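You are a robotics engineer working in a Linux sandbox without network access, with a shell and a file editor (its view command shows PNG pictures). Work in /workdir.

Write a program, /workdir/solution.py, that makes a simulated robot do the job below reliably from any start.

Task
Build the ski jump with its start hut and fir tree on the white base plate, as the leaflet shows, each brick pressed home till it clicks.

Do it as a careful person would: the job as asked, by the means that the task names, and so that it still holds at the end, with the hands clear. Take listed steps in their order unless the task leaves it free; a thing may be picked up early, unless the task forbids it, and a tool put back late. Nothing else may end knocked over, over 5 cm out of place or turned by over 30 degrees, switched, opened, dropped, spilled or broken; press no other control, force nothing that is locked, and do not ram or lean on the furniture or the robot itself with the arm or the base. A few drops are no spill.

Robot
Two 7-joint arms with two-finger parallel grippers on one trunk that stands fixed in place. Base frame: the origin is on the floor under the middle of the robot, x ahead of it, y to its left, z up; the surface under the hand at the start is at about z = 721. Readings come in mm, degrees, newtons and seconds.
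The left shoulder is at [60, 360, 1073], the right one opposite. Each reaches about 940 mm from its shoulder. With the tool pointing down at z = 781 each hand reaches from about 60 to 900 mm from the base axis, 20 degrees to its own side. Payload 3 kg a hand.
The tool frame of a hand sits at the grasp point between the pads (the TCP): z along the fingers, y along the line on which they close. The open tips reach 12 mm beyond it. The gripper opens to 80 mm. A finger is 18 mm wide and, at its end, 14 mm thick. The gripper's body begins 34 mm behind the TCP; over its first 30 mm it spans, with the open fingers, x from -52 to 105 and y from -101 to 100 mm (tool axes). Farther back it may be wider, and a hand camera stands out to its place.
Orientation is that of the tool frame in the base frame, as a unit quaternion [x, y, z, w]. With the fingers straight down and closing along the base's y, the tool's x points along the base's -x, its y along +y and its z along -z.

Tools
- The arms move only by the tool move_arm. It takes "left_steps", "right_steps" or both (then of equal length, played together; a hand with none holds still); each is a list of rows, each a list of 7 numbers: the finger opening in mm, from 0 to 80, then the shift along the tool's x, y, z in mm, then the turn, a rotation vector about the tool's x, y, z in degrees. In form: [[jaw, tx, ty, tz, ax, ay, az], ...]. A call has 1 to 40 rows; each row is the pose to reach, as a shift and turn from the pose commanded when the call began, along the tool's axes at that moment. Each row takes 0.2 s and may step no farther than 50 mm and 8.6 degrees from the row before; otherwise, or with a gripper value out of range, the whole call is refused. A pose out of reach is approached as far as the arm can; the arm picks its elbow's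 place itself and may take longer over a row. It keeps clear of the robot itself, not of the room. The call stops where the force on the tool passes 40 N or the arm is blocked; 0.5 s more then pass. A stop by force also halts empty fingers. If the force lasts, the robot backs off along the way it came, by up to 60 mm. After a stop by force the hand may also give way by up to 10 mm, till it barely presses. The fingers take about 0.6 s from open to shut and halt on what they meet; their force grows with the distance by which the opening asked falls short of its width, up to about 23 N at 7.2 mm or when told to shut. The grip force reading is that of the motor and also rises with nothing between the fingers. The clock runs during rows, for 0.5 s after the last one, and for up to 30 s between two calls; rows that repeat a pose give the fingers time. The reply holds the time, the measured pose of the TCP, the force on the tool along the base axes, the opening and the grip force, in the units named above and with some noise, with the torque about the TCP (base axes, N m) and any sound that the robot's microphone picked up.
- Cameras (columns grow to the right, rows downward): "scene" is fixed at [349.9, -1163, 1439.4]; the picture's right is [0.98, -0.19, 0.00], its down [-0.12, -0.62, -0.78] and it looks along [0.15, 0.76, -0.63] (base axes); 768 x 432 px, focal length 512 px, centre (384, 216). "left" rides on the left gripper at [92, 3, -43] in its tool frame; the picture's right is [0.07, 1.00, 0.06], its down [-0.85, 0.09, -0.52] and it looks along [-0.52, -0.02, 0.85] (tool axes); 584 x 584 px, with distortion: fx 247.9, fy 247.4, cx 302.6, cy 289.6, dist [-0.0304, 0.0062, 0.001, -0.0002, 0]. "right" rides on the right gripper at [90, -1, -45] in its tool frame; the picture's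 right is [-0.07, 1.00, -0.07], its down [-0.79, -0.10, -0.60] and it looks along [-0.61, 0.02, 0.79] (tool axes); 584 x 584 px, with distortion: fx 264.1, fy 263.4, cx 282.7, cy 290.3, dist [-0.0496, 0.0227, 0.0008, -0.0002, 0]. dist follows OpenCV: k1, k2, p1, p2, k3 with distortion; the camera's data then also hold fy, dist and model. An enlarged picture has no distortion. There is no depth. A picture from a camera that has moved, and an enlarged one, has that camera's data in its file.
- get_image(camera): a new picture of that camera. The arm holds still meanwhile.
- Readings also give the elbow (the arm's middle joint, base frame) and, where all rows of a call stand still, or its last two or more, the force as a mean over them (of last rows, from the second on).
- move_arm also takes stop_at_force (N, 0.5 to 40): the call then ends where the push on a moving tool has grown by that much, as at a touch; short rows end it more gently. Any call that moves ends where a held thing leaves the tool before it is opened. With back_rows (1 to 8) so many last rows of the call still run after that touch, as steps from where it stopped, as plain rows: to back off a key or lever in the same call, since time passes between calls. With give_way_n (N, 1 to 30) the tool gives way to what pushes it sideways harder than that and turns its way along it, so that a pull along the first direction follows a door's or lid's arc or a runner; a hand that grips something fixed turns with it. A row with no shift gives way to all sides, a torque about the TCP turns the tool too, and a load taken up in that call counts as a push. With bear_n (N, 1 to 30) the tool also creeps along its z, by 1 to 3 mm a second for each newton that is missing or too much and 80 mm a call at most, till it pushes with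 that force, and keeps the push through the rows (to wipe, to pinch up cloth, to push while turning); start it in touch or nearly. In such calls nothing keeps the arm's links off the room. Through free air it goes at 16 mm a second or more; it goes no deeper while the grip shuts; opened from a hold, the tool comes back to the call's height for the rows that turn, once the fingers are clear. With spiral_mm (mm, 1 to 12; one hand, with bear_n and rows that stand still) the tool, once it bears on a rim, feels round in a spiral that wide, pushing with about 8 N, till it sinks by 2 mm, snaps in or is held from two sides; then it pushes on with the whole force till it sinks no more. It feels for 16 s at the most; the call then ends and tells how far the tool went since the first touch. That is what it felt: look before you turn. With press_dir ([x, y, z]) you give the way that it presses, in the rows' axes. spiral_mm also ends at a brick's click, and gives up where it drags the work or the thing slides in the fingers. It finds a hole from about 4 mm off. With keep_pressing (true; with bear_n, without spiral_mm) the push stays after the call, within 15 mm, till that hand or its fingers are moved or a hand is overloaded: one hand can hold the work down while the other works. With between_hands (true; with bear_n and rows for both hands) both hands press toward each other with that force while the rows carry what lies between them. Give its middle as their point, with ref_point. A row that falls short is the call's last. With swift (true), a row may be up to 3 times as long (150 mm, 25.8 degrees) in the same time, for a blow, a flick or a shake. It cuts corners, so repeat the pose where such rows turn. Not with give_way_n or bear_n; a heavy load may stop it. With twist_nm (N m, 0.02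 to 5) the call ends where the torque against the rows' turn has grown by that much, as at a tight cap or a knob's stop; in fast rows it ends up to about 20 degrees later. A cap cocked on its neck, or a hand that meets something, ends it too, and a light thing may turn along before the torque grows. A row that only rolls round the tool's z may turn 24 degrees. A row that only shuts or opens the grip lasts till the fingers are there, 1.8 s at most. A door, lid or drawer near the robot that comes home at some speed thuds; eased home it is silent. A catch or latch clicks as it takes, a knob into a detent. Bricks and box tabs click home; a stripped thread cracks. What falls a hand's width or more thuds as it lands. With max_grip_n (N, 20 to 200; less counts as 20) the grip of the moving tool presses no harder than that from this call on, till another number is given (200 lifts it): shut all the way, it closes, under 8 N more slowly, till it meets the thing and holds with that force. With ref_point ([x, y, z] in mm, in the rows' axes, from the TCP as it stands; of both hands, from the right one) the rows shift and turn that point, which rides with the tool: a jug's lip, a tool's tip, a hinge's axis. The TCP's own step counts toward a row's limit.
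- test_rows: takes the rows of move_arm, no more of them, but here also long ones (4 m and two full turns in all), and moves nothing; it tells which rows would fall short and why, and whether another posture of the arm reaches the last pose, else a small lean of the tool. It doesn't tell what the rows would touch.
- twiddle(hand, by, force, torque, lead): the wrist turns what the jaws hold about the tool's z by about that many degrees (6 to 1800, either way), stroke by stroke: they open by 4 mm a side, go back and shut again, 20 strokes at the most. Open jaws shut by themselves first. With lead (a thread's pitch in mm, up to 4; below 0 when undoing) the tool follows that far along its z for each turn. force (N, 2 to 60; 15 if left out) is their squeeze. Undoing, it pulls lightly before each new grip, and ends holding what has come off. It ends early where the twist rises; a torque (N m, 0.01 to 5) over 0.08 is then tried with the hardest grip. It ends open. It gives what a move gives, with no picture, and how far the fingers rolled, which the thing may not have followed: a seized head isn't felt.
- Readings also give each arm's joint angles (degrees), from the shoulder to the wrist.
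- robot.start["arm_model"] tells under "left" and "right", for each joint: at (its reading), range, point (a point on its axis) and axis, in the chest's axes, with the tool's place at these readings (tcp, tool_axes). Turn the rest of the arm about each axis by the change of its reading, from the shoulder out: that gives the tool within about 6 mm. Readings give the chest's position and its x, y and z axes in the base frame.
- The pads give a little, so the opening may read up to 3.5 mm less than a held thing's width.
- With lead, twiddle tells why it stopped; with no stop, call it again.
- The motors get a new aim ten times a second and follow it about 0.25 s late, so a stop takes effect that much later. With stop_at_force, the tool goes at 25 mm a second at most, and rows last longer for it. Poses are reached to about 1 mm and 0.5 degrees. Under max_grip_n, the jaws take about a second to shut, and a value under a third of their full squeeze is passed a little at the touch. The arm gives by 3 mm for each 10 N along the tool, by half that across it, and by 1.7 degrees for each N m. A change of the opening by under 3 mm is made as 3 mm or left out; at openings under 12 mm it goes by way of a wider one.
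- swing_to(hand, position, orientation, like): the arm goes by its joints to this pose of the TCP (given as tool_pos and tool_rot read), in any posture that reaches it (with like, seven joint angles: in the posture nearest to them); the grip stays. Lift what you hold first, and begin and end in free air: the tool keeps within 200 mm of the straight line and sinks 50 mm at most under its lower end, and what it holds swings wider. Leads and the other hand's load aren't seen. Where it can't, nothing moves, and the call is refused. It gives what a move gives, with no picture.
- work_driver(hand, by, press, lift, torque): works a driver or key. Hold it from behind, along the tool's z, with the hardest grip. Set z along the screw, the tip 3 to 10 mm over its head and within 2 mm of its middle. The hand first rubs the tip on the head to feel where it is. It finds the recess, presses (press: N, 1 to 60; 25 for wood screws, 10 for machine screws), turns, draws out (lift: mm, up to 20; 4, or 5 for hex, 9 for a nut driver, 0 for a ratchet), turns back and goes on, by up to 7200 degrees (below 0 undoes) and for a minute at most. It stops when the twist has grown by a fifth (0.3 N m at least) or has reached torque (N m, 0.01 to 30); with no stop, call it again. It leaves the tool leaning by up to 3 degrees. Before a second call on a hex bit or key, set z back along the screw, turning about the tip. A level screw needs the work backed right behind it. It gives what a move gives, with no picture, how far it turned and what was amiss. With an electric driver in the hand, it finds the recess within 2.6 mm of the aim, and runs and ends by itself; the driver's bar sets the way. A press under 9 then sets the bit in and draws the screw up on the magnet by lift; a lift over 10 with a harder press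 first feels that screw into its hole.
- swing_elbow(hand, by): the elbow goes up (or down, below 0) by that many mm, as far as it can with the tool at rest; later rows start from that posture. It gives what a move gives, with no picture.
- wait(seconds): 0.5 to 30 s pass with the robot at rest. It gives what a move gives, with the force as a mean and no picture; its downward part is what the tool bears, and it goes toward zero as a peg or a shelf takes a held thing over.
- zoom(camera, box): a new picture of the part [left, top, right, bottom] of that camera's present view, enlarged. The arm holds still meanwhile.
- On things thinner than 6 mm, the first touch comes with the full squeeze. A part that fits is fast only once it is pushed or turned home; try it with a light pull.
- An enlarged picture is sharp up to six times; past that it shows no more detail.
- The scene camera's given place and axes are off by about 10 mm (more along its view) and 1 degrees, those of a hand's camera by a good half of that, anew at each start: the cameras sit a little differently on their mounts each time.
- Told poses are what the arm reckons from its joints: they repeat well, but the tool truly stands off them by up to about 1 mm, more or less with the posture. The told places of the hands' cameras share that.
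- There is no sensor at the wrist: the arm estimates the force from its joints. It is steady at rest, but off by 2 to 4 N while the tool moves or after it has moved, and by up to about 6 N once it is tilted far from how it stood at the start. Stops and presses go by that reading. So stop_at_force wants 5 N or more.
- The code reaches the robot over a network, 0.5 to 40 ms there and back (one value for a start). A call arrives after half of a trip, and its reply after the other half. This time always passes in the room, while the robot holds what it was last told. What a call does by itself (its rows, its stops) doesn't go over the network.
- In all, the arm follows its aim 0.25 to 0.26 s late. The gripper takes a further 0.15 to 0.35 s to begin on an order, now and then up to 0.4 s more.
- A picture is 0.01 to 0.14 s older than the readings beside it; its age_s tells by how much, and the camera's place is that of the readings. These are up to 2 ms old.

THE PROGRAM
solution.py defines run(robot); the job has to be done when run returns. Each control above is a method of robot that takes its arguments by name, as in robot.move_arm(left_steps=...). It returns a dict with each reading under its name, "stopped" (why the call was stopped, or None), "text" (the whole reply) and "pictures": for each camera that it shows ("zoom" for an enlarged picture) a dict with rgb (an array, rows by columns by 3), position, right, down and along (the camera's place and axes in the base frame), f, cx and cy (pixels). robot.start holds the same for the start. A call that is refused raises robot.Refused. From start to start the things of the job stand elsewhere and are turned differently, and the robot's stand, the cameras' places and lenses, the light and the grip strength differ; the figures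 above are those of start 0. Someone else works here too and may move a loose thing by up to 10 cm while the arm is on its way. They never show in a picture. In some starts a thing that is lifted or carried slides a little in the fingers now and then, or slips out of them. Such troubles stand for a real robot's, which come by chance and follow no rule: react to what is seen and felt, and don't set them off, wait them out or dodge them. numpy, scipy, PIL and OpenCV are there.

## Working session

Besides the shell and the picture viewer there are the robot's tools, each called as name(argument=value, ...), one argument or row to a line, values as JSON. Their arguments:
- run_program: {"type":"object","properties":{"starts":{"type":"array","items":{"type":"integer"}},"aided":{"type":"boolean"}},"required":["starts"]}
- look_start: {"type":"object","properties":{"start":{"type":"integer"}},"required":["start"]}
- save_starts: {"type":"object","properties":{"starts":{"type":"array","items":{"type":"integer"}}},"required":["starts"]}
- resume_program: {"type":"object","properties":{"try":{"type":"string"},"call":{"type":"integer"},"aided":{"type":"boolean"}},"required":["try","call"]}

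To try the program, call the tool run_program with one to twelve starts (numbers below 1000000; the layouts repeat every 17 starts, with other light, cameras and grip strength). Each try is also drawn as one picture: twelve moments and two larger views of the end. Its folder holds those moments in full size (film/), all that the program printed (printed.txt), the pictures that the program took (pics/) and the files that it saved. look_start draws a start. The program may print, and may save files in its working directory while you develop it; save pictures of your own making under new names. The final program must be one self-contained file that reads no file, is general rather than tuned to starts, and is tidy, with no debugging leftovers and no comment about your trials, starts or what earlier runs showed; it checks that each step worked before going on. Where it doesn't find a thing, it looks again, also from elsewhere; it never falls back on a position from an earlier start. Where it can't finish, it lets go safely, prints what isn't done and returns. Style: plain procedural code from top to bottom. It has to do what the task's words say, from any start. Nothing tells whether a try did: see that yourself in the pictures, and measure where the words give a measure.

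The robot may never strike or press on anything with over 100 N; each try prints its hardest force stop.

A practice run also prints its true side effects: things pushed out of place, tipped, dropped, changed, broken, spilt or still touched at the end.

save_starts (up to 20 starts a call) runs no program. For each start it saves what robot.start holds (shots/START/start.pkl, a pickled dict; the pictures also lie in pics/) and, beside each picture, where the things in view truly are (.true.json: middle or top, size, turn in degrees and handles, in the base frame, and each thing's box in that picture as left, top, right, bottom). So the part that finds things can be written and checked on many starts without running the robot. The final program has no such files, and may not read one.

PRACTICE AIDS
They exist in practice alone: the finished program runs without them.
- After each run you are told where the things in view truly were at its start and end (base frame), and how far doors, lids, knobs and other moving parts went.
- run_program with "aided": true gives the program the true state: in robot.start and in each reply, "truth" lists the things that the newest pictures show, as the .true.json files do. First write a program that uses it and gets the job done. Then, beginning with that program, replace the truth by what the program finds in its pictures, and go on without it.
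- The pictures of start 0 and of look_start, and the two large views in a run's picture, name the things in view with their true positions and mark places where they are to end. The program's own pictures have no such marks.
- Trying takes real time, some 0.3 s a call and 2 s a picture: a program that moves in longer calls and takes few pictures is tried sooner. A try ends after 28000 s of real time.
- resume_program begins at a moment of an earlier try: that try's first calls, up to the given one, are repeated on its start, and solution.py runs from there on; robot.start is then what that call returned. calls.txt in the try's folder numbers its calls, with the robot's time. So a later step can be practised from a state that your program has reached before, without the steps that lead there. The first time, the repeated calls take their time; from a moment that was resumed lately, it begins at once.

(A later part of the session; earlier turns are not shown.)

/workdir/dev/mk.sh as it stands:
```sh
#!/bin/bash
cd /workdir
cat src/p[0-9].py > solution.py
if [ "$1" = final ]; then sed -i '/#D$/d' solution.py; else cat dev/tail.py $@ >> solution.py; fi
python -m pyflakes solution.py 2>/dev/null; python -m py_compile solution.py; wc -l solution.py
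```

```bash
cd /workdir && cat src/p5.py src/p6.py
```

```text
# ---------------------------------------------------------------- taking a piece

def seat_of(step):
    """A step's piece as it is to sit, in the plate's frame."""
    _, _, i, j, plates, yaw = step
    return level(PITCH * (i - 6), PITCH * (j - 4), FLAT * (plates + 1), yaw)


def building_grips(job, step, spare):
    """The grips with which a piece can be set in: (cost, tool in the piece's frame, width)."""
    shape, seat = SHAPES[step[1]], job["plate"] @ seat_of(step)
    height, grips = shape["size"][2], []
    tips = {"tile": [2.8], "slope": [6.9, 11.9]}.get(shape["form"], [1.4] if height < TALL else [8.4, 11.9])
    for side in (0, 90, 180, 270):
        width = shape["size"][0 if side % 180 else 1]
        if width < 20 or (shape["form"] == "slope" and side % 180):
            continue
        cam = raised(seat, 26) @ hand_pose([0, 0, TIP + tips[0]], side) @ job["mount"] @ job["fix"]
        seen = seen_edges(model_parts(job), cam[:3, 3])[:, :3]
        seen = seen[framed(job["lens"], pixels(dict(job["lens"], cam=cam), seen))]
        for tip in tips:
            for shift in (0, 4, -4):
                G = level(yaw=side) @ hand_pose([shift, 0, TIP + tip], 0)
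                points = np.vstack([hand_points(job, width), hand_points(job, width + 8)])
                slack = STUD_H - tip + 0.5 if shape["form"] == "tile" else -1
                if clearance(points, seat @ G, obstacles(job, spare), 2) > -slack and strain_of(seat @ G) < 1:
                    cost = 1500 / (len(seen) + 1) + strain_of(seat @ G) + abs(shift) / 4 + (tip - tips[0]) / 4
                    grips.append((cost + width / 100, G, width))
    return grips


def room_for(job, piece, T, width, span):
    """A safe opening for the hand at T round this piece, and a cost for how tight it is; None if there is none."""
    things = obstacles(job, piece)
    if clearance(hand_points(job, width), T, things, 1) > 0.5:
        for spare, margin, cost in ((14, 5, 0), (10, 2.5, 0.3), (6, 1.5, 0.8)):
            if span + spare <= 80 and clearance(hand_points(job, span + spare), T, things, margin) > margin / 2:
                return span + spare, cost
    return None


def direct_grasps(job, piece, at, grips):
    """Ways to take the piece, lying at the pose `at`, in one of the building grips."""
    grasps = []
    for turn in range(0, 360, SHAPES[piece["kind"]]["period"]):
        for cost, G, width in grips:
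            T = at @ level(yaw=turn) @ G
            room = strain_of(T) < 1 and room_for(job, piece, T, width, width)
            if room:
                cost += room[1] + strain_of(T) + abs(twist_of(T) - 60) / 400
                grasps.append(dict(piece=piece, G=level(yaw=turn) @ G, held=inv(G), width=width, jaw=room[0], cost=cost))
    return grasps


def release_pose(job, held, most=90):
    """The hand's pose over a surface at z = 0 in which the held piece is let go most upright, and its cost."""
    tilts = np.arange(-7 * most // 10, most)
    ups = np.c_[np.sin(np.radians(tilts)), 0 * tilts, -np.cos(np.radians(tilts))]
    foot = (shell(held, 0) @ ups.T).min(0)
    fall = np.maximum(foot + 1 - (hand_points(job, 40) @ ups.T).min(0), 0)
    lean = np.degrees(np.arccos(np.clip(ups @ held["T"][:3, 2], -1, 1)))
    size = SHAPES[held["kind"]]["size"]
    tipping = heading([size[abs(held["T"][1, :2]).argmin()], size[2]])
    falls_back = lean > (83 + tipping if tipping > 15 else 75)
    cost = lean / 57 + (lean > 0.6 * tipping) / 2 + fall / 10 + 10 * falls_back + abs(tilts) / 1000
    return hand_pose([0, 0, (fall - foot)[cost.argmin()]], 0, tilts[cost.argmin()]), cost.min()


def rough_grasps(job, piece):
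    """Ways to get hold of a piece however it lies, also aslant and askew; first those that best stand it up."""
    shape, at, middle = SHAPES[piece["kind"]], piece["T"], middle_of(piece)
    if shape["form"] == "round" and abs(at[2, 2]) < 0.98:
        at = at @ level(yaw=heading(at[2]))
    points, hand, grasps = shell(piece, 0), hand_points(job, 40), []
    body = bodies(parts_of([piece]))
    for k, way in product(range(3), (1, -1)):
        across = way * at[:3, k]
        if abs(across[2]) > 0.5:
            continue
        ahead = unit(np.cross(across, Z))
        frame = pose(middle, np.c_[ahead, across, np.cross(ahead, across)])
        length, width, _ = np.ptp(apply(inv(frame), points), axis=0)
        end = max(length / 2 - 9, 5)
        for tilt, shift, rise in product((0, 15, 25, 35, 45, -12, -20, -27), (0, end, -end), (1.5, 4, 7, 10, 14, 20, 27, 35)):
            T = frame @ hand_pose([shift, 0, 0], 0, tilt) @ level(z=-8)
            tip = apply(T, lattice([-9, 9], [0], [TIP]))[:, 2].min()
            T[:3, 3] += frame[:3, 2] * (max(points[:, 2].min(), job["table"]) + rise - tip) / frame[2, 2]
            pads = [lattice([-8, -4, 0, 4, 8], [y], np.linspace(-4, 11, 6)) for y in (width / 2 - 1, 1 - width / 2)]
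            touch = min((depth_in(apply(T, pad), body) > 0).mean() for pad in pads)
            held = dict(piece, T=inv(T) @ piece["T"])
            if touch < 0.09 or apply(T, hand)[:, 2].min() < job["table"] + 1 or shell(held, 0)[:, 2].min() < -30:
                continue
            cost = 4 * release_pose(job, held)[1] + abs(tilt) / 40 + abs(shift) / 30 + width / 100 - touch
            cost += shape["form"] == "slope" and k != 1
            for skew in (0, 15, -15, 30, -30):
                turned = frame @ level(shift, yaw=skew) @ level(-shift) @ inv(frame) @ T
                span = width / np.cos(np.radians(skew)) + 30 * np.tan(np.radians(abs(skew)))
                if strain_of(turned) < 1:
                    grasps.append(dict(piece=piece, G=inv(piece["T"]) @ turned, held=held["T"], width=width, jaw=span,
                                       cost=cost + strain_of(turned) + abs(skew) / 15))
    rooms = ((grasp, room_for(job, piece, piece["T"] @ grasp["G"], grasp["width"], grasp["jaw"]))
             for grasp in cheapest(grasps))
    return cheapest(islice((dict(grasp, jaw=room[0], cost=grasp["cost"] + room[1]) for grasp, room in rooms if room), 40))


def cheapest(grasps):
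    return sorted(grasps, key=lambda grasp: grasp["cost"])


def first_reachable(job, grasps):
    return next((grasp for grasp in grasps[:40] if can_reach(job, grasp["piece"]["T"] @ grasp["G"])), None)


def let_go(job, aim, lift=0):
    """Takes the load off the hand, back to the line of that aim, opens it a little and lifts it off."""
    job["held"] = None
    move(job, [raised(aim, miss_of(job, aim)[2] + lift)])
    print("   unload", job["force"])  #D
    move(job, [job["aim"]], job["reply"]["right_opening"] + 9, hold=1)
    move(job, [raised(job["aim"], 40)], stride=15)


def look_closely(job, piece):
    """Measures the piece under the hand anew; False if it is gone or doesn't lie on the face that was thought."""
    kind, before = piece["kind"], piece["T"]
    view = look(job, middle_of(piece) + 75 * circle(8))
    scan(job, view, before[:3, 3], 75)
    if not any(other is piece for other in job["loose"]):
        return False
    free = ANY if piece["fallen"] else (0, 1, 2, 5)
    at, score, _ = fit([view], alone(kind), piece["T"], free, screens=obstacles(job, piece), trust=0.7)
    overturned = at @ motion([0, 0, SHAPES[kind]["size"][2], 180, 0, 0])
    weight, doubt = (evidence([view], kind, T, obstacles(job, piece))[1] for T in (at, overturned))
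    print("   seen", vec(inv(before) @ at), round(score, 2), round(weight), round(doubt))  #D
    if score > 0.45 if piece["fallen"] else score > 0.55 and weight > doubt:
        piece["T"] = at
        return True
    forget(job, piece)
    if score > 0.45:
        gaps = {part: colour_gap(np.mean(piece["tints"]), hue) for part, hue in job["hues"].items() if part[1] == kind}
        examine(job, middle_of(piece), min(gaps, key=gaps.get))
    return False


def take(job, grasp):
    """Grips the piece and lifts it; False if it has moved or isn't held."""
    piece, before = grasp["piece"], grasp["piece"]["T"]
    T, points = before @ grasp["G"], hand_points(job, grasp["jaw"])
    up = unit(Z - T[2, 1] * T[:3, 1])
    back = max(job["table"] + 56, shell(piece, 0)[:, 2].max() + 13) - apply(T, TIP * Z)[2] + 9 * abs(T[2, 0])
    print("  take", piece["kind"], vec(before), "twist", round(twist_of(T)), "cost", round(grasp["cost"], 2), "jaw", round(grasp["jaw"]), "up", T[2, :3])  #D
    if not travel(job, level(*up * back) @ T, grasp["jaw"]) or not look_closely(job, piece):
        return False
    T = piece["T"] @ grasp["G"]
    if norm(vec(inv(before) @ piece["T"])) > 8 or clearance(points, T, obstacles(job, piece), 0.5) < 0:
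        return False
    way = [level(*up * height) @ T for height in (back - 4, 3, 1, 0)]
    if not move(job, way, stride=5, hold=1, stop_at_force=8):
        move(job, way[:1])
        return False
    print("   down", vec(inv(T) @ job["tool"]), job["force"])  #D
    shut = move(job, [T], 0, hold=1)
    print("   shut", job["reply"]["right_opening"], job["reply"]["right_grasp_force"], job["force"])  #D
    forget(job, piece)
    if not shut or abs(job["reply"]["right_opening"] - grasp["width"]) > 5:
        move(job, [job["aim"]], grasp["jaw"], hold=1)
        move(job, way[:1], stride=15)
        return False
    short = vec(inv(job["tool"]) @ T)
    job["held"] = dict(piece, T=level(short[0], 0, short[2]) @ grasp["held"], width=grasp["width"])
    return move(job, [level(*up * 8) @ T, way[0]], stride=25)


def find_in_hand(job):
    """Measures how the piece lies in the fingers; False if it isn't seen there."""
    held, fits = job["held"], []
    view = look(job, apply(job["tool"], np.vstack([shell(held, 7) + rise * Z for rise in (-5, 5)])), margin=-0.5)
    last, parts = view["tool"] @ held["T"], alone(held["kind"])
    guesses = [raised(last, -slide) for slide in (0, 5, 10, 15, 20, -4)]
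    guesses += [view["tool"] @ motion([x, 0, z, 0, turn, 0]) @ held["T"]
                for x, z, turn in ((5, 0, 0), (-5, 0, 0), (0, 7, 0), (0, 2, 12), (0, 2, -12))]
    for guess in guesses:
        fits.append(fit([view], parts, fit([view], parts, guess, ANY, (3, 2, 1.2, 0.8))[0], ANY, (0.8, 0.5, 0.4)))
        if fits[-1][1] > 0.65:
            break
    T, score, _ = best_of(fits)
    if held["kind"] == "tile" and apart(T, last) < 3.5:
        print("   free", vec(inv(last) @ T), round(score, 2))  #D
        T, score, _ = fit([view], parts, last, ANY, (2, 1.2, 0.8, 0.5, 0.4), trust=1)
    print("   in hand", vec(inv(last) @ T), round(score, 2), len(fits))  #D
    if score > 0.4:
        held["T"] = inv(view["tool"]) @ T
    return score > 0.4


def free_spots(job, shunned):
    """Open places on the table, among the things that were seen on it; the best first."""
    spots = square(np.r_[job["plate"][:2, 3], job["table"]], 500, 15).reshape(-1, 3)
    spots = spots[abs(norm(spots[:, :2] - SHOULDER[:2], axis=1) - 550) < 190]
    inside = np.array([cv2.pointPolygonTest(job["ground"], (spot[0], spot[1]), True) for spot in spots])
    spots, inside = spots[inside > 15], inside[inside > 15]
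    room = sum(skyline(spots, obstacles(job), margin) < 0 for margin in range(20, 75, 5))
    merit, best = room + np.minimum(inside, 50) / 50 - norm(spots - job["tool"][:3, 3], axis=1) / 150, []
    if job["held"]["fallen"]:
        merit += sum(skyline(spots, fixtures(job), margin) < 0 for margin in range(60, 180, 15))
    merit -= sum(30 * (norm((spots - place)[:, :2], axis=1) < 190) for place in shunned)
    for k in np.argsort(-merit):
        if room[k] and len(best) < 10 and all(norm(spots[k] - other) > 35 for other in best):
            best.append(spots[k])
    return best


def way_to_put(job, spots, release, points, grips):
    """Where the hand can take that pose, if possible so that the piece can then be had in one of the grips."""
    held, best = job["held"], None
    for spot in spots:
        choices = [best] if best else []
        for yaw in range(0, 360, 30):
            T = level(*spot, yaw) @ release
            at = level(*(T @ held["T"])[:2, 3], spot[2], heading((T @ held["T"])[:, 0]))
            if strain_of(T) < 0.8 and clearance(points, T, obstacles(job), 6) > 3:
                cost = min([grasp["cost"] for grasp in direct_grasps(job, held, at, grips)] + [9])
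                cost += 10 * max(0, unit(SHOULDER - spot)[:2] @ T[:2, 2])
                choices.append(dict(T=T, at=at, cost=cost + abs(twist_of(T) - twist_of(job["tool"])) / 500))
        best = next((way for way in cheapest(choices) if way is best or can_reach(job, way["T"])), None)
        if best and best["cost"] < min([grip[0] for grip in grips] + [9]) + 1:
            break
    return best


def put_down(job, grips=(), shunned=()):
    """Sets the held piece on an open place, as upright as there is room for."""
    held = job["held"]
    for _ in range(3):
        points, planned = hand_points(job, job["reply"]["right_opening"] + 10, held), held["T"]
        spots = free_spots(job, shunned)
        ways = (way_to_put(job, spots, release_pose(job, held, most)[0], points, grips) for most in (90, 52, 44, 30, 5))
        best = next(filter(None, ways), None)
        if not best or not travel(job, raised(best["T"], 52)):
            print("   no put down", bool(best))  #D
            return
        T, at = best["T"], best["at"]
        print("  put down", vec(at), "up", (T @ held["T"])[2, 2].round(2), T[2, :3])  #D
        find_in_hand(job)
        view = look(job, at[:3, 3] + 75 * circle(8))
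        view["screens"].append((SHAPES[held["kind"]], view["tool"] @ held["T"]))
        scan(job, view, at[:3, 3], 60)
        if apart(planned, held["T"]) < 5 and clearance(points, T, obstacles(job), 3) > 0:
            move(job, [raised(T, height) for height in (8, 6, 4, 2.5, 1.5, 0.5)], stride=5, stop_at_force=6)
            if job["held"]:
                let_go(job, job["aim"])
                job["trail"].append((held["kind"], at[:3, 3]))
                if (T @ held["T"])[2, 2] > 0.96:
                    job["loose"].append(dict(held, T=at, fallen=False))
            return


def fetch(job, step):
    """Gets the step's piece into the hand in a building grip, or does one thing that leads there."""
    pieces = matches(job, *step[:2])
    pieces = [piece for piece in pieces if piece["fallen"]] or pieces
    grips = building_grips(job, step, pieces[0] if pieces[0]["fallen"] else None)
    grasp = first_reachable(job, cheapest(grasp for piece in pieces if piece["T"][2, 2] > 0.995
                                          for grasp in direct_grasps(job, piece, piece["T"], grips)))
    if grasp:
        return take(job, grasp)
    crowded = pieces[0]["T"] if grips else job["plate"] @ seat_of(step)
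    for piece in sorted(job["loose"], key=lambda other: norm((other["T"] - crowded)[:2, 3])):
        grasp = norm((piece["T"] - crowded)[:2, 3]) < 160 and first_reachable(job, rough_grasps(job, piece))
        if grasp:
            if take(job, grasp):
                wanted = piece is pieces[0] and grips
                put_down(job, grips if wanted else (), () if wanted else [crowded[:3, 3]])
            break
    return False


# ---------------------------------------------------------------- setting a piece in

def plate_outline(job):
    return apply(job["plate"], lattice([-100, 0, 100], [-68, 0, 68], [10]))


def engage(job, target):
    """Dabs the held piece onto its studs till it sinks onto them instead of resting on their tops."""
    held = job["held"]
    aim = T = target @ inv(held["T"])
    for _ in range(3):
        aim = nudged(aim, -0.5 * miss_of(job, T) * [1, 1, 0, 1, 1, 1])
        move(job, [raised(aim, height) for height in (5.5, 5.5, 4.5, 3.5, 2.2, 0.8)])
        print("    dab", miss_of(job, T), job["force"], "aim", aim[:2, 3] - T[:2, 3])  #D
        if job["held"] and miss_of(job, T)[2] < 3.6:
            return True
        if not job["held"] or not find_in_hand(job):
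            return False
        if apart(target, T @ held["T"]) > 1.3:
            off = miss_of(job, target @ inv(held["T"]))
            return norm(off[:2]) < 1.5 and off[2] < 3.6
    return False


def press(job, T, rest, most):
    """Pushes down toward T, free of side load, till all has clicked or the force is that much over the rest."""
    most = min(most, 35 - rest[2])
    while (job["due"] or miss_of(job, T)[2] > 2) and not job["reply"]["stopped"]:
        load = job["force"] - rest
        if load[2] > most - 1 or job["aim"][2, 3] < T[2, 3] - 13:
            break
        move(job, [level(*load[:2] / 8, -min(1.8, (most + 1 - load[2]) / 3)) @ job["aim"]])
        print("    press", round(job["aim"][2, 3] - T[2, 3], 1), miss_of(job, T), job["force"] - rest)  #D


def set_in(job, step):
    """Brings the held piece over its studs and presses it on. Tells whether it was left there."""
    shape, held, seat = SHAPES[step[1]], job["held"], seat_of(step)
    studs, gripped = round(np.prod(shape["size"][:2]) / PITCH ** 2), held["T"]
    around = apply(seat, circle(4) * (shape["size"] / 2 + 3))
    beside = skyline(around, job["model"], 0) > seat[2, 3] + STUD_H + 1
    away = -2 * beside @ circle(4)
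    for offset in [0 * X, 0 * X, 0 * X, *(0.7 * circle(4))]:
        hover = raised(job["plate"] @ seat @ inv(held["T"]), 28)
        near = norm(miss_of(job, hover)[:2]) < 5
        if not (move(job, [hover], stride=12, hold=2) if near else travel(job, hover)):
            return False
        view = look(job, np.vstack([plate_outline(job), apply(job["plate"], around)]))
        plate = locate_model(job, view, [(shape, view["tool"] @ held["T"])])
        if plate is None:
            if find_model(job) and job["held"]:
                continue
            return False
        if not find_in_hand(job):
            return False
        target = plate @ level(*offset) @ seat
        T = target @ inv(held["T"])
        slack = clearance(hand_points(job, job["reply"]["right_opening"] + 2), T, model_parts(job), 0)
        print("   slack", round(slack, 1), "side", round(wrap(side_of(inv(plate) @ T))), "twist", round(twist_of(T)), job["reply"]["right_joint angles"])  #D
        if slack < -2.2 or T[2, 2] > -0.96 or apart(gripped, held["T"]) > 12:
            return False
        way = [target @ level(*shift) @ inv(held["T"]) for shift in (away + 26 * Z, away + 7 * Z, 5.8 * Z)]
        arrived = move(job, way, stride=5, hold=2, stop_at_force=9)
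        print("    steer", miss_of(job, T), job["force"])  #D
        rest = job["force"]
        if arrived and engage(job, target):
            T, aim = target @ inv(held["T"]), job["aim"]
            job["due"] = 1 if miss_of(job, T)[2] > 2 else job["due"]
            # A wide piece is only started here, and pressed home in its middle afterwards.
            press(job, T, rest, min(4 + 5 * studs, job["reply"]["right_grasp_force"] + 1) if held["width"] < 60 else 7)
            if miss_of(job, T)[2] < 3.6:
                let_go(job, aim, max(0, 1 - slack - miss_of(job, T)[2]))
                return True
        if not job["held"] or not move(job, [job["tool"], raised(job["tool"], 3)]):
            return False
    return False


def press_home(job, step):
    """Presses on a piece's top with the shut fingers. Tells whether it is felt to be all the way down."""
    shape, seat = SHAPES[step[1]], job["plate"] @ seat_of(step)
    points, choices = hand_points(job, 0), []
    middle = shape["studs"].mean(0) if len(shape["studs"]) else shape["size"] * Z
    for side in (0, 90, 180, 270):
        for shift in (0, 3, -3):
            T = seat @ level(*middle, side) @ hand_pose([shift, 0, TIP], 0)
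            if strain_of(T) < 1 and clearance(points, T, obstacles(job), 1) > 0.5:
                choices.append((abs(shift) + abs(twist_of(T) - twist_of(job["tool"])) / 90, T))
    if not choices:
        return False
    T = min(choices, key=lambda choice: choice[0])[1]
    if not travel(job, raised(T, 25), 0):
        return False
    move(job, [raised(T, 5)], stride=5, hold=1, stop_at_force=8)
    press(job, T, job["force"], 14 if step[1] == "window" else 34)
    home = -2 < miss_of(job, T)[2] < (0.8 if job["due"] else 2)
    move(job, [raised(job["aim"], miss_of(job, job["aim"])[2] + 25)], stride=10)
    move(job, [job["aim"]], 60, hold=1)
    return home


def seated(job, step):
    """How far the worst corner of a piece stands off its seat; None if it isn't seen there."""
    shape, seat = SHAPES[step[1]], seat_of(step)
    corners = lattice([-0.5, 0.5], [-0.5, 0.5], [0, 1]) * shape["size"]
    view = look(job, np.vstack([plate_outline(job), apply(job["plate"] @ seat, 1.3 * corners)]))
    plate = locate_model(job, view, [(shape, job["plate"] @ seat)])
    if plate is None:
        return None
    T, score, _ = best_of(fit([view], alone(step[1]), plate @ raised(seat, rise), ANY, (1.5, 1, 0.6, 0.5), model_parts(job))
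                          for rise in (0.3, 3))
    print("   seated", vec(inv(plate @ seat) @ T), round(score, 2))  #D
    return abs(apply(inv(plate @ seat) @ T, corners) - corners).max() if score > 0.4 else None


def make_fast(job, step):
    """Checks that the piece sits in its place, and presses on it till it is home."""
    pressed = False
    for twist in (70, -70, 0, 110, -110):
        off = seated(job, step)
        if off is None or off > 6:
            find_model(job)
            place = apply(job["plate"], seat_of(step)[:3, 3])
            face(job, place, easy_side(place) + twist)
        elif pressed or (off < 2.5 and not job["due"]):
            return True
        else:
            pressed = press_home(job, step)
            if job["due"] and step[1] == "window":
                # The windows stand on the deck's overhang, and can lever it off its studs.
                press_home(job, next(other for other in STEPS if other[0] == "yellow"))
    job["trail"].append((step[1], apply(job["plate"], seat_of(step)[:3, 3])))
    return not job["due"]


def build_step(job, step):
    """Finds the step's piece and builds it in, starting over where something goes wrong."""
    job["due"] = 1
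    for _ in range(24):
        if job["held"]:
            put_down(job)
            continue
        if missing(job, [step[1]]):
            find_model(job)
            search(job, [step[1]], 16)
        if not matches(job, *step[:2]):
            return False
        right_elbow(job)
        if fetch(job, step) and set_in(job, step) and make_fast(job, step):
            job["model"].append((SHAPES[step[1]], seat_of(step)))
            return True
    return False


def build(job):
    left = measured(job["reply"], "left")
    park = [raised(left, max(0, SHOULDER[2] - left[2, 3])), hand_pose([400, -SHOULDER[1], SHOULDER[2]], 180)]
    job["robot"].move_arm(left_steps=rows_for(left, park, 80, 45))

    if not any(find_plate(job) and find_leaflet(job) and calibrate(job) and find_leaflet(job) for _ in range(3)):
        print("The base plate or the leaflet wasn't found.")
        return
    search(job, KINDS, 24)
    print("missing", missing(job, KINDS), len(job["loose"]), job["reply"]["clock"])  #D
    learn_hues(job)
    seen = [piece["T"][:3, 3] for piece in job["loose"]] + [*plate_outline(job), job["easel"][0][1][:3, 3]]
    job["ground"] = cv2.convexHull(np.float32(seen)[:, :2].copy())

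    for step in STEPS:
        print("STEP", step, job["reply"]["clock"]); dump(job)  #D
        if not build_step(job, step):
            return


def run(robot):
    start = robot.start
    job = dict(robot=robot, reply=start, tool=measured(start), aim=measured(start), jaw=80, held=None, due=0,
               lens=start["pictures"]["right"], fix=np.eye(4), table=ROUGH_TABLE, model=[], easel=[], loose=[], trail=[])
    job["mount"] = inv(job["tool"]) @ told_camera(job["lens"])
    job["hues"] = {step[:2]: HUES.get(step[0]) for step in STEPS}
    try:
        build(job)
    except robot.Refused as refusal:
        print("A call was refused:", refusal)

    if job["held"]:
        put_down(job)
    if job["held"]:
        move(job, [raised(job["tool"], job["table"] - job["tool"][2, 3])], stride=5, stop_at_force=6)
        let_go(job, job["aim"])
    move(job, [raised(job["tool"], max(0, job["table"] + 300 - job["tool"][2, 3]))], hold=2)
    if len(job["model"]) > len(STEPS):
        print("The ski jump, the start hut and the fir tree are built.")
    else:
        print("Not built in:", ", ".join(" ".join(part) for part in parts_left(job)))
```

```bash
cd /workdir && cat dev/tail.py; cat dev/ev; cat dev/ck; ls; ls runs | tail -20; dev/mk.sh
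```

```text
np.set_printoptions(suppress=True, precision=2, linewidth=200)
_run = run
def run(robot):
    import traceback
    try:
        _run(robot)
    except Exception:
        print(traceback.format_exc())
    print(' ' * 2500)
def dump(job, **more):
    import pickle
    name = f'job{len(job["model"]) - 1:02d}' + (f'_{job["reply"]["clock"]:.0f}' if more else '')
    slim = lambda view: {k: v for k, v in view.items() if k != "tones"}
    if "view" in more: more["views"] = [more.pop("view")]
    if more: more["views"] = [slim(v) for v in more["views"]]
    pickle.dump({k: v for k, v in job.items() if k not in ('robot', 'lens', 'reply')} | more, open(name + '.pkl', 'wb'))
#!/usr/bin/env python
import re,sys,glob
for d in sorted(sum([glob.glob(f'/workdir/runs/{a}*') for a in sys.argv[1:]],[])):
    t=open(d+'/printed.txt').read(); print('==',d.split('/')[-1])
    t=re.sub(r' +',' ',t).replace('[ ','[').replace('. ',' ').replace('.]',']').replace(' ]',']')
    head,*steps=t.split('\nSTEP ')
    for k,s in enumerate([head]+steps):
        ev=[]
        for l in s.split('\n')[1:]:
            l=l.strip(); w=l.split(' ')[0]
            if k==0 and w not in('missing','STOP','The','Traceback','File','Not') and 'Error' not in l: continue
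            if w=='search': ev.append('srch')
            elif w=='STOP': ev.append('STOP '+l.split()[1]+(' limit' if 'limit' in l else ' touch' if 'asked' in l else ' slip' if 'left the' in l else l[10:70])+' r'+''.join(re.findall(r'row (\d+)',l)))
            elif w=='put': ev.append('put '+l.split(' up ')[1].split(' ')[0])
            elif w=='INJECT': ev.append('INJ')
            elif w in('hint','fallen'):
                b=re.findall(r'\[([^\]]*)\]',l); ev.append(f"{w} {b[0]} u{b[1].split()[-1]} {l.split(']')[-1].strip()}")
            elif w=='refound':
                b=[float(x) for x in re.findall(r'\[([^\]]*)\]',l)[0].split()]
                if max(map(abs,b))>3 or float(l.split()[-1])<.6: ev.append(l)
            elif w in('gone','new','LOST','missing','Not','The','Traceback','File','no','A','swing','CHECK') or 'Error' in l: ev.append(l[:60])
        n=s.count(' dab '); m=s.count(' seated ')
        if n>2: ev.append(f'dabs {n}')
        if m>2: ev.append(f'seated {m}')
        if ev and ev!=['put 1.0']: print(f'{k-1} '+(' '.join(re.findall(r"'([^']*)'",s.split('\n')[0])[1:])+' '+s.split('\n')[0].split()[-1].split('.')[0] if k else ''),'|'.join(ev)[:560])
#!/usr/bin/env python
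import re,sys,glob
for d in sorted(sum([glob.glob(f'/workdir/runs/{a}*') for a in sys.argv[1:]],[])):
    t=open(d+'/printed.txt').read(); out=[]
    for k,s in enumerate(t.split('\nSTEP ')[1:]):
        L=s.split('\n'); o=[]
        for i,l in enumerate(L):
            if 'heard' in l:
                n=next((m for m in L[i+1:i+3] if re.match(r' *(dab|press|steer)',m)),None)
                o.append(('' if 'click' in l else l.split()[1])+(f"{float(re.findall(r'\[([^]]*)',n)[0].split()[2]):.1f}" if n else L[i+1].split()[0]))
        se=[l for l in L if 'seated' in l]
        out.append(f"{k}:"+','.join(o[:4])+(f"({float(re.findall(r'\[([^]]*)',se[-1])[0].split()[2]):.1f} {se[-1].split()[-1][1:]})" if se else ''))
    print(d.split('/')[-1],' '.join(out))
__pycache__
bak
dev
pics
rect.py
runs
shots
solution.py
src
start0
truth.py
022_start13
022_start14
022_start7
023_start13
024_start13
025_start12
025_start15
025_start16
025_start17
025_start20
025_start21
026_start12
027_start15
028_start15
029_start1
029_start12
029_start21
029_start3
029_start8
029_start9
1480 solution.py
```

run_program(
  starts=[106,114,117,102,104,107],
)

```text
start 106: the program ran to its end; ended at 910 s after 662 calls; force stops 0; side effects: none; picture: runs/030_start106/film.png
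truly, at the start (base frame, mm): white base plate middle [667.0, -317.0, 727.0], turned 133.0 degrees; grey two-by-four brick middle [774.0, -736.0, 733.0], turned 126.0 degrees; grey two-by-two brick middle [512.0, -231.0, 733.0], turned 133.0 degrees; blue two-by-three sloped brick middle [681.0, -671.0, 733.0], turned -22.0 degrees; red two-by-four brick middle [637.0, -599.0, 733.0], turned 138.0 degrees; blue two-by-three sloped brick middle [556.0, -527.0, 733.0], turned 110.0 degrees; grey two-by-two brick middle [742.0, -618.0, 733.0], turned 149.0 degrees; blue two-by-three sloped brick middle [473.0, -6.0, 733.0], turned 117.0 degrees; blue one-by-two building tile middle [456.0, -208.0, 725.0], turned -87.0 degrees; orange two-by-two sloped brick middle [366.0, -43.0, 733.0], turned 130.0 degrees; yellow three-by-four building plate middle [300.0, -151.0, 727.0], turned -45.0 degrees; red one-by-two window frame middle [662.0, -565.0, 743.0], turned -47.0 degrees; red one-by-two window frame middle [455.0, -158.0, 743.0], turned 113.0 degrees; black two-by-four building plate middle [784.0, -450.0, 727.0], turned -75.0 degrees; brown two-by-two brick middle [503.0, -114.0, 733.0], turned -30.0 degrees; red two-by-two sloped brick middle [446.0, -324.0, 733.0], turned 123.0 degrees
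truly, at the end (base frame, mm): white base plate middle [595.0, -318.0, 727.0], turned 131.0 degrees; grey two-by-four brick middle [528.0, -291.0, 740.0], turned -49.0 degrees; grey two-by-two brick middle [560.0, -327.0, 740.0], turned -49.0 degrees; blue two-by-three sloped brick middle [544.0, -309.0, 778.0], turned -49.0 degrees; red two-by-four brick middle [528.0, -291.0, 759.0], turned 131.0 degrees; blue two-by-three sloped brick middle [586.0, -357.0, 740.0], turned -49.0 degrees; grey two-by-two brick middle [518.0, -279.0, 778.0], turned 41.0 degrees; blue two-by-three sloped brick middle [565.0, -333.0, 759.0], turned -49.0 degrees; blue one-by-two building tile middle [608.0, -381.0, 731.0], turned -138.0 degrees; orange two-by-two sloped brick middle [623.0, -399.0, 740.0], turned 131.0 degrees; yellow three-by-four building plate middle [523.0, -285.0, 791.0], turned -139.0 degrees; red one-by-two window frame middle [536.0, -263.0, 813.0], turned -49.0 degrees; red one-by-two window frame middle [500.0, -294.0, 813.0], turned 131.0 degrees; black two-by-four building plate middle [518.0, -278.0, 836.0], turned -139.0 degrees; brown two-by-two brick middle [650.0, -333.0, 740.0], turned -49.0 degrees; red two-by-two sloped brick middle [506.0, -289.0, 849.0], turned -139.0 degrees

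start 114: the program ran to its end; ended at 650 s after 506 calls; force stops 1, the hardest at 40 N; side effects: none; picture: runs/030_start114/film.png
truly, at the start (base frame, mm): white base plate middle [655.0, -306.0, 720.0], turned 157.0 degrees; grey two-by-four brick middle [518.0, -33.0, 727.0], turned 138.0 degrees; grey two-by-two brick middle [529.0, -158.0, 727.0], turned 158.0 degrees; blue two-by-three sloped brick middle [419.0, -206.0, 727.0], turned -19.0 degrees; red two-by-four brick middle [721.0, -527.0, 727.0], turned 132.0 degrees; blue two-by-three sloped brick middle [804.0, -627.0, 727.0], turned -53.0 degrees; grey two-by-two brick middle [607.0, -85.0, 727.0], turned 141.0 degrees; blue two-by-three sloped brick middle [887.0, -544.0, 727.0], turned 110.0 degrees; blue one-by-two building tile middle [388.0, -88.0, 718.0], turned -24.0 degrees; orange two-by-two sloped brick middle [662.0, -461.0, 727.0], turned 115.0 degrees; yellow three-by-four building plate middle [903.0, -449.0, 720.0], turned -56.0 degrees; red one-by-two window frame middle [739.0, -426.0, 736.0], turned -96.0 degrees; red one-by-two window frame middle [454.0, -28.0, 736.0], turned 136.0 degrees; black two-by-four building plate middle [332.0, -55.0, 720.0], turned -70.0 degrees; brown two-by-two brick middle [433.0, -147.0, 727.0], turned -71.0 degrees; red two-by-two sloped brick middle [503.0, -207.0, 727.0], turned 105.0 degrees
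truly, at the end (base frame, mm): white base plate middle [658.0, -308.0, 720.0], turned 157.0 degrees; grey two-by-four brick middle [586.0, -312.0, 733.0], turned -23.0 degrees; grey two-by-two brick middle [630.0, -331.0, 733.0], turned 67.0 degrees; blue two-by-three sloped brick middle [667.0, -347.0, 733.0], turned -23.0 degrees; red two-by-four brick middle [586.0, -312.0, 752.0], turned 157.0 degrees; blue two-by-three sloped brick middle [638.0, -334.0, 753.0], turned -23.0 degrees; grey two-by-two brick middle [572.0, -306.0, 772.0], turned 67.0 degrees; blue two-by-three sloped brick middle [608.0, -322.0, 772.0], turned -23.0 degrees; blue one-by-two building tile middle [697.0, -360.0, 725.0], turned 67.0 degrees; orange two-by-two sloped brick middle [718.0, -369.0, 733.0], turned 157.0 degrees; yellow three-by-four building plate middle [579.0, -309.0, 784.0], turned -114.0 degrees; red one-by-two window frame middle [562.0, -328.0, 807.0], turned -23.0 degrees; red one-by-two window frame middle [581.0, -284.0, 807.0], turned 157.0 degrees; black two-by-four building plate middle [572.0, -306.0, 829.0], turned -114.0 degrees; red two-by-two sloped brick middle [566.0, -320.0, 842.0], turned -113.0 degrees; red two-by-two sloped brick middle [578.0, -291.0, 842.0], turned 66.0 degrees

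start 117: the program ran to its end; ended at 659 s after 509 calls; force stops 0; side effects: none; picture: runs/030_start117/film.png
truly, at the start (base frame, mm): white base plate middle [666.0, -414.0, 715.0], turned 123.0 degrees; grey two-by-four brick middle [411.0, -223.0, 722.0], turned 107.0 degrees; grey two-by-two brick middle [605.0, -228.0, 722.0], turned 139.0 degrees; blue two-by-three sloped brick middle [663.0, -655.0, 722.0], turned -122.0 degrees; red two-by-four brick middle [487.0, -109.0, 722.0], turned 121.0 degrees; blue two-by-three sloped brick middle [536.0, -170.0, 722.0], turned -45.0 degrees; grey two-by-two brick middle [505.0, -369.0, 722.0], turned 159.0 degrees; blue two-by-three sloped brick middle [619.0, -700.0, 722.0], turned -56.0 degrees; blue one-by-two building tile middle [491.0, -284.0, 713.0], turned -60.0 degrees; orange two-by-two sloped brick middle [687.0, -761.0, 722.0], turned 144.0 degrees; yellow three-by-four building plate middle [583.0, -523.0, 715.0], turned -58.0 degrees; red one-by-two window frame middle [775.0, -575.0, 731.0], turned -39.0 degrees; red one-by-two window frame middle [403.0, -294.0, 731.0], turned 130.0 degrees; black two-by-four building plate middle [318.0, -200.0, 715.0], turned -63.0 degrees; brown two-by-two brick middle [762.0, -784.0, 722.0], turned -62.0 degrees; red two-by-two sloped brick middle [358.0, -103.0, 722.0], turned 98.0 degrees
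truly, at the end (base frame, mm): white base plate middle [665.0, -415.0, 715.0], turned 123.0 degrees; grey two-by-four brick middle [603.0, -378.0, 728.0], turned -57.0 degrees; grey two-by-two brick middle [595.0, -364.0, 767.0], turned -58.0 degrees; blue two-by-three sloped brick middle [651.0, -452.0, 728.0], turned -57.0 degrees; red two-by-four brick middle [603.0, -378.0, 747.0], turned -57.0 degrees; blue two-by-three sloped brick middle [616.0, -398.0, 767.0], turned -58.0 degrees; grey two-by-two brick middle [629.0, -418.0, 728.0], turned 33.0 degrees; blue two-by-three sloped brick middle [633.0, -425.0, 747.0], turned -57.0 degrees; blue one-by-two building tile middle [668.0, -479.0, 720.0], turned 33.0 degrees; orange two-by-two sloped brick middle [681.0, -499.0, 728.0], turned 123.0 degrees; yellow three-by-four building plate middle [599.0, -371.0, 779.0], turned -148.0 degrees; red one-by-two window frame middle [575.0, -377.0, 802.0], turned -58.0 degrees; red one-by-two window frame middle [615.0, -351.0, 802.0], turned 122.0 degrees; black two-by-four building plate middle [595.0, -364.0, 824.0], turned -148.0 degrees; red two-by-two sloped brick middle [609.0, -356.0, 837.0], turned 32.0 degrees; red two-by-two sloped brick middle [582.0, -373.0, 837.0], turned -148.0 degrees

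start 102: the program ran to its end; ended at 580 s after 436 calls; force stops 1, the hardest at 40 N; side effects: none; picture: runs/030_start102/film.png
truly, at the start (base frame, mm): white base plate middle [567.0, -448.0, 727.0], turned 130.0 degrees; grey two-by-four brick middle [541.0, -629.0, 733.0], turned 136.0 degrees; grey two-by-two brick middle [401.0, -418.0, 733.0], turned 82.0 degrees; blue two-by-three sloped brick middle [388.0, -249.0, 733.0], turned -58.0 degrees; red two-by-four brick middle [648.0, -668.0, 733.0], turned -125.0 degrees; blue two-by-three sloped brick middle [702.0, -613.0, 733.0], turned 59.0 degrees; grey two-by-two brick middle [586.0, -704.0, 733.0], turned 142.0 degrees; blue two-by-three sloped brick middle [782.0, -771.0, 733.0], turned -55.0 degrees; blue one-by-two building tile middle [349.0, -337.0, 724.0], turned -86.0 degrees; orange two-by-two sloped brick middle [519.0, -551.0, 733.0], turned 93.0 degrees; yellow three-by-four building plate middle [796.0, -636.0, 727.0], turned 25.0 degrees; red one-by-two window frame middle [641.0, -577.0, 743.0], turned -51.0 degrees; red one-by-two window frame middle [435.0, -138.0, 743.0], turned 139.0 degrees; black two-by-four building plate middle [282.0, -148.0, 727.0], turned -54.0 degrees; brown two-by-two brick middle [484.0, -265.0, 733.0], turned -61.0 degrees; red two-by-two sloped brick middle [527.0, -307.0, 733.0], turned 92.0 degrees
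truly, at the end (base frame, mm): white base plate middle [562.0, -449.0, 727.0], turned 129.0 degrees; grey two-by-four brick middle [497.0, -420.0, 739.0], turned -51.0 degrees; grey two-by-two brick middle [528.0, -457.0, 739.0], turned 129.0 degrees; blue two-by-three sloped brick middle [553.0, -488.0, 739.0], turned -51.0 degrees; red two-by-four brick middle [497.0, -420.0, 759.0], turned 129.0 degrees; blue two-by-three sloped brick middle [533.0, -463.0, 759.0], turned -51.0 degrees; grey two-by-two brick middle [487.0, -407.0, 778.0], turned 39.0 degrees; blue two-by-three sloped brick middle [513.0, -438.0, 778.0], turned -51.0 degrees; blue one-by-two building tile middle [573.0, -513.0, 731.0], turned 39.0 degrees; orange two-by-two sloped brick middle [588.0, -531.0, 740.0], turned 129.0 degrees; yellow three-by-four building plate middle [492.0, -413.0, 791.0], turned 39.0 degrees; red one-by-two window frame middle [506.0, -392.0, 813.0], turned -51.0 degrees; red one-by-two window frame middle [469.0, -422.0, 813.0], turned 129.0 degrees; black two-by-four building plate middle [487.0, -407.0, 835.0], turned -141.0 degrees; brown two-by-two brick middle [618.0, -466.0, 739.0], turned -51.0 degrees; red two-by-two sloped brick middle [475.0, -417.0, 848.0], turned -141.0 degrees

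start 104: the program ran to its end; ended at 667 s after 503 calls; force stops 0; side effects: none; picture: runs/030_start104/film.png
truly, at the start (base frame, mm): white base plate middle [615.0, -395.0, 726.0], turned 116.0 degrees; grey two-by-four brick middle [824.0, -725.0, 732.0], turned 92.0 degrees; grey two-by-two brick middle [555.0, -217.0, 732.0], turned 140.0 degrees; blue two-by-three sloped brick middle [429.0, -214.0, 732.0], turned -31.0 degrees; red two-by-four brick middle [325.0, -101.0, 732.0], turned -64.0 degrees; blue two-by-three sloped brick middle [485.0, -113.0, 732.0], turned 107.0 degrees; grey two-by-two brick middle [699.0, -666.0, 732.0], turned 119.0 degrees; blue two-by-three sloped brick middle [635.0, -710.0, 732.0], turned 126.0 degrees; blue one-by-two building tile middle [441.0, -131.0, 724.0], turned -40.0 degrees; orange two-by-two sloped brick middle [448.0, -389.0, 732.0], turned 141.0 degrees; yellow three-by-four building plate middle [732.0, -530.0, 726.0], turned -50.0 degrees; red one-by-two window frame middle [524.0, -519.0, 742.0], turned -40.0 degrees; red one-by-two window frame middle [397.0, -252.0, 742.0], turned 150.0 degrees; black two-by-four building plate middle [419.0, -43.0, 726.0], turned -55.0 degrees; brown two-by-two brick middle [492.0, -8.0, 732.0], turned -19.0 degrees; red two-by-two sloped brick middle [589.0, -634.0, 732.0], turned 127.0 degrees
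truly, at the end (base frame, mm): white base plate middle [643.0, -393.0, 726.0], turned 117.0 degrees; grey two-by-four brick middle [585.0, -351.0, 739.0], turned -63.0 degrees; grey two-by-two brick middle [578.0, -337.0, 777.0], turned -63.0 degrees; blue two-by-three sloped brick middle [596.0, -372.0, 777.0], turned -63.0 degrees; red two-by-four brick middle [585.0, -351.0, 758.0], turned 117.0 degrees; blue two-by-three sloped brick middle [611.0, -401.0, 758.0], turned -63.0 degrees; grey two-by-two brick middle [607.0, -394.0, 739.0], turned 27.0 degrees; blue two-by-three sloped brick middle [625.0, -429.0, 739.0], turned -63.0 degrees; blue one-by-two building tile middle [640.0, -458.0, 730.0], turned 27.0 degrees; orange two-by-two sloped brick middle [651.0, -479.0, 739.0], turned 117.0 degrees; yellow three-by-four building plate middle [581.0, -344.0, 790.0], turned -153.0 degrees; red one-by-two window frame middle [599.0, -326.0, 812.0], turned -63.0 degrees; red one-by-two window frame middle [557.0, -348.0, 813.0], turned 117.0 degrees; black two-by-four building plate middle [578.0, -337.0, 835.0], turned -153.0 degrees; brown two-by-two brick middle [693.0, -422.0, 739.0], turned -63.0 degrees; red two-by-two sloped brick middle [592.0, -329.0, 848.0], turned 27.0 degrees

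start 107: the program ran to its end; ended at 675 s after 509 calls; force stops 0; side effects: none; picture: runs/030_start107/film.png
truly, at the start (base frame, mm): white base plate middle [622.0, -431.0, 729.0], turned 121.0 degrees; grey two-by-four brick middle [750.0, -777.0, 736.0], turned -23.0 degrees; grey two-by-two brick middle [486.0, -231.0, 736.0], turned 116.0 degrees; blue two-by-three sloped brick middle [417.0, -62.0, 736.0], turned 102.0 degrees; red two-by-four brick middle [346.0, -141.0, 736.0], turned 138.0 degrees; blue two-by-three sloped brick middle [577.0, -613.0, 736.0], turned 114.0 degrees; grey two-by-two brick middle [538.0, -308.0, 736.0], turned 123.0 degrees; blue two-by-three sloped brick middle [393.0, -313.0, 736.0], turned 48.0 degrees; blue one-by-two building tile middle [343.0, -274.0, 727.0], turned -59.0 degrees; orange two-by-two sloped brick middle [711.0, -586.0, 736.0], turned 155.0 degrees; yellow three-by-four building plate middle [307.0, -192.0, 729.0], turned 129.0 degrees; red one-by-two window frame middle [535.0, -546.0, 745.0], turned -54.0 degrees; red one-by-two window frame middle [535.0, -83.0, 745.0], turned 105.0 degrees; black two-by-four building plate middle [737.0, -406.0, 729.0], turned 90.0 degrees; brown two-by-two brick middle [640.0, -595.0, 736.0], turned -50.0 degrees; red two-by-two sloped brick middle [638.0, -692.0, 736.0], turned 153.0 degrees
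truly, at the end (base frame, mm): white base plate middle [623.0, -434.0, 729.0], turned 121.0 degrees; grey two-by-four brick middle [563.0, -396.0, 742.0], turned 121.0 degrees; grey two-by-two brick middle [588.0, -437.0, 742.0], turned 121.0 degrees; blue two-by-three sloped brick middle [608.0, -471.0, 742.0], turned -59.0 degrees; red two-by-four brick middle [563.0, -396.0, 761.0], turned -59.0 degrees; blue two-by-three sloped brick middle [575.0, -416.0, 781.0], turned -59.0 degrees; grey two-by-two brick middle [554.0, -382.0, 781.0], turned -59.0 degrees; blue two-by-three sloped brick middle [592.0, -444.0, 761.0], turned -58.0 degrees; blue one-by-two building tile middle [625.0, -498.0, 734.0], turned 32.0 degrees; orange two-by-two sloped brick middle [638.0, -519.0, 742.0], turned 121.0 degrees; yellow three-by-four building plate middle [559.0, -389.0, 793.0], turned 31.0 degrees; red one-by-two window frame middle [575.0, -370.0, 816.0], turned -59.0 degrees; red one-by-two window frame middle [534.0, -395.0, 816.0], turned -59.0 degrees; black two-by-four building plate middle [555.0, -382.0, 838.0], turned 31.0 degrees; red two-by-two sloped brick middle [568.0, -374.0, 851.0], turned 31.0 degrees; red two-by-two sloped brick middle [541.0, -391.0, 851.0], turned -148.0 degrees
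```

```bash
cd /workdir; dev/ev 030; dev/ck 030; python dev/drag.py 030 | tail -20
```

```text
== 030_start102
-1  missing [] 19 67.6
2 2x4 brick 124 STOP 147.2 limit r1
7 2x3 slope 262 gone 2x3 slope [781.4 -771.31]|srch|new 2x3 slope [715 -767 -40] 0.94 -133 0.63 []
10 window 347 dabs 3
18 round brick 552 The ski jump, the start hut and the fir tree are built.
== 030_start104
-1  missing [] 19 71.9
0 2x4 brick 71 put 1.0|gone 2x4 brick [507.7 -430.22]|new 2x4 brick [512 -431 82] 0.74 132 0.05 []|refound [14.76 35.41 0 0 0 0.79] 0.62
1 2x2 brick 136 dabs 4
8 3x4 plate 366 dabs 3
18 round brick 613 fallen 380 -314 730 u1 0.76 53|The ski jump, the start hut and the fir tree are built.
== 030_start106
-1  missing [] 19 60.6
0 2x4 brick 60 put 1.0|refound [-44.72 -40.52 0 0 0 0.41] 0.69|LOST 108.4 ('2x4 brick', array([651.6, -298.2, 930.1])) True|STOP 108.4 slip r4|srch|fallen 681 -327 748 u-0 0.59 58|put 0.98
6 tile 346 put 1.0|dabs 5
8 3x4 plate 439 dabs 3
15 2x2 slope 621 put 1.0|LOST 658.7 ('2x2 slope', array([445.1, -228.9, 885])) True 0|STOP 658.7 slip r3|srch|fallen 445 -229 733 u0 0 0|hint 487 -124 736 u-0.03 0.69 50|hint 487 -124 736 u-0.02 0.69 50|fallen 487 -125 737 u-0.01 0.67 36|LOST 755.0 ('2x2 slope', array([443.2, -96.7, 790.2])) True |STOP 755.0 slip r23|no put down True|srch|new 2x2 slope [381 -88 -175] 0.76 5 0.96 []
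18 round brick 885 The ski jump, the start hut and the fir tree are built.
== 030_start107
-1  missing [] 19 73.3
4 2x2 brick 214 gone 2x2 brick [538.51 -307.51]|new 2x2 brick [598 -288 34] 0.88 -6 0.19 []
18 round brick 648 The ski jump, the start hut and the fir tree are built.
== 030_start114
-1  missing [] 19 62.4
0 2x4 brick 62 LOST 81.3 ('2x4 brick', array([527.9, -70.4, 790.5])) True 4|STOP 81.3 slip r4|srch|new 2x4 brick [523 -49 142] 0.85 -12 0.08 []
2 2x4 brick 140 STOP 169.1 limit r1
8 3x4 plate 345 put 1.0|gone 3x4 plate [639.47 -146.27]|new 3x4 plate [653 -146 1] 0.83 34 0.89 []
18 round brick 624 The ski jump, the start hut and the fir tree are built.
== 030_start117
-1  missing [] 19 108.2
17 2x2 brick 595 gone 2x2 brick [585.17 -610.01]|srch|new 2x2 brick [592 -667 43] 0.74 124 0.44 []
18 round brick 633 The ski jump, the start hut and the fir tree are built.
030_start102 0:-0.2(-0.2 .84) 1:-0.1(-0.2 .7) 2:-0.3(-0.5 .84) 3:-0.2(-0.3 .89) 4:0.0(0.1 .85) 5:-0.2(-0.9 .77) 6:-0.2(-0.5 .97) 7:-0.2(-0.4 .82) 8:0.4(0.6 .84) 9:-0.1(-0.2 .9) 10:pop,3.6,-0.5(-0.3 .85) 11:1.4(1.4 .76) 12:-0.3(-0.5 .83) 13:0.6(0.8 .75) 14:-0.1(-0.6 .84) 15:0.1(-0.2 .79) 16:-0.0(-0.4 .82) 17:0.0(0.5 .81) 18:-0.3(-0.1 .82)
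030_start104 0:-0.8(-0.5 .71) 1:-0.2(1.1 .61) 2:-0.4(-0.6 .82) 3:-0.3(-0.7 .82) 4:-0.1(-0.2 .82) 5:-0.2(-0.3 .72) 6:0.2(-0.7 .96) 7:-0.4(-0.9 .74) 8:-0.2(0.2 .75) 9:0.1(0.4 .83) 10:0.3(-0.4 .85) 11:-0.1(-0.3 .84) 12:0.3(-0.8 .71) 13:0.4(0.1 .65) 14:0.1(-1.3 .81) 15:0.7(0.3 .74) 16:1.5(-0.7 .72) 17:0.2(0.6 .76) 18:-0.0(0.1 .78)
030_start106 0:thudLOST,1.4(-0.4 .72) 1:0.3(0.2 .64) 2:2.2(-0.6 .72) 3:0.7(0.2 .64) 4:0.2(-0.4 .85) 5:0.2(-0.7 .65) 6:2.2(-1.1 .95) 7:0.1(-0.5 .76) 8:1.2(-0.3 .8) 9:0.1(-0.6 .82) 10:0.2(-0.3 .79) 11:-0.0(-0.4 .81) 12:-0.1(-1.0 .76) 13:0.4(-0.3 .72) 14:-0.2(-0.8 .8) 15:thudLOST,0.8(-0.7 .75) 16:2.4(-0.7 .73) 17:0.5(0.6 .67) 18:0.0(0.2 .76)
030_start107 0:-0.0(0.0 .87) 1:0.1(-0.7 .76) 2:0.2(0.2 .86) 3:-0.0(0.1 .75) 4:-0.2(0.0 .9) 5:-0.2(-0.2 .78) 6:0.7(-0.2 .98) 7:0.1(0.5 .83) 8:0.6(-0.0 .89) 9:0.2(-0.4 .75) 10:0.1(0.1 .87) 11:-0.2(-0.5 .89) 12:-0.2(-0.2 .8) 13:0.5(-0.4 .85) 14:-0.3(-0.5 .91) 15:-0.1(-0.1 .84) 16:0.7(-0.1 .87) 17:-0.1(0.3 .82) 18:-0.4(-0.0 .83)
030_start114 0:-0.0(-0.5 .76) 1:-0.2(-0.4 .7) 2:0.2(-0.5 .73) 3:0.3(-0.7 .85) 4:-0.1(0.2 .82) 5:0.2(-0.8 .79) 6:1.2(-0.4 .94) 7:-0.2(-1.0 .74) 8:0.2(-0.0 .8) 9:0.7(-0.2 .87) 10:0.1(0.2 .84) 11:-0.4(-0.2 .85) 12:0.1(-0.7 .78) 13:0.0(-0.3 .8) 14:0.1(-0.5 .82) 15:0.3(-0.1 .8) 16:1.0(-0.4 .77) 17:0.3(0.5 .75) 18:-0.1(-0.1 .76)
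030_start117 0:-0.3(-0.8 .77) 1:-0.3(-0.1 .66) 2:-0.3(-0.7 .82) 3:-0.0(-0.8 .83) 4:-0.1(-0.6 .8) 5:0.0(-1.6 .78) 6:0.3(-0.9 .96) 7:-0.1(-1.3 .76) 8:-0.2(0.8 .75) 9:0.1(-0.3 .82) 10:0.1(0.0 .81) 11:-0.5(-0.2 .8) 12:-0.4(-0.9 .79) 13:0.5(0.4 .73) 14:-0.2(-0.2 .83) 15:0.9(0.2 .68) 16:0.9(-0.6 .74) 17:0.1(0.7 .77) 18:-0.5(-0.0 .73)
030_start102 17 [-0.92 -0.2  -0.28 -0.05  4.12] [0.7  0.36 0.55 0.37]
030_start104 14 [-0.56 -0.04 -0.6  -0.37  4.07] [0.41 0.23 0.79 0.52]
030_start106 8 [-0.56  0.06  0.35  0.04  3.62] [0.4  0.18 0.55 0.48]
030_start107 16 [-0.75 -0.03  0.15 -0.17  3.81] [0.57 0.15 0.31 0.28]
030_start114 18 [-0.75  0.04  0.08 -0.09  4.28] [0.54 0.17 0.37 0.41]
030_start117 18 [-0.95  0.08  0.07  0.04  4.89] [0.54 0.31 0.37 0.53]
(array([0.18, 0.08]), array([29.63]))
(array([-0.14, -0.1 ]), array([18.93]))
0 [-1.68 -0.2  -0.45  0.45  6.6 ];1 [-0.78 -0.21 -0.09  0.35  4.  ];2 [-1.32  0.06 -0.72  0.04  5.  ];3 [-1.77 -0.26  0.05 -0.32  7.25];4 [-0.57  0.1   0.13  0.2   3.75];5 [-1.29  0.05 -0.14 -0.08  5.4 ];6 [-0.72 -0.03 -0.76 -0.5   4.5 ];7 [-1.   -0.01 -0.45 -0.25  5.  ];8 [-0.9   0.07 -0.02  0.04  4.  ];9 [-1.02 -0.01 -0.    0.12  4.5 ];10 [-0.23 -0.02  0.41 -0.1   2.6 ];11 [-0.14 -0.04  0.03 -0.35  2.4 ];12 [-0.63 -0.09  0.41 -0.11  4.  ];13 [-0.32  0.17 -0.49 -0.09  3.5 ];14 [-1.22 -0.01 -0.58 -0.41  5.2 ];15 [-0.66  0.    0.29  0.08  3.33];16 [-0.18 -0.02  0.35 -0.4   1.83];17 [-0.45 -0.06  0.31  0.02  4.17];18 [-0.51  0.03  0.4  -0.43  4.17];
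```

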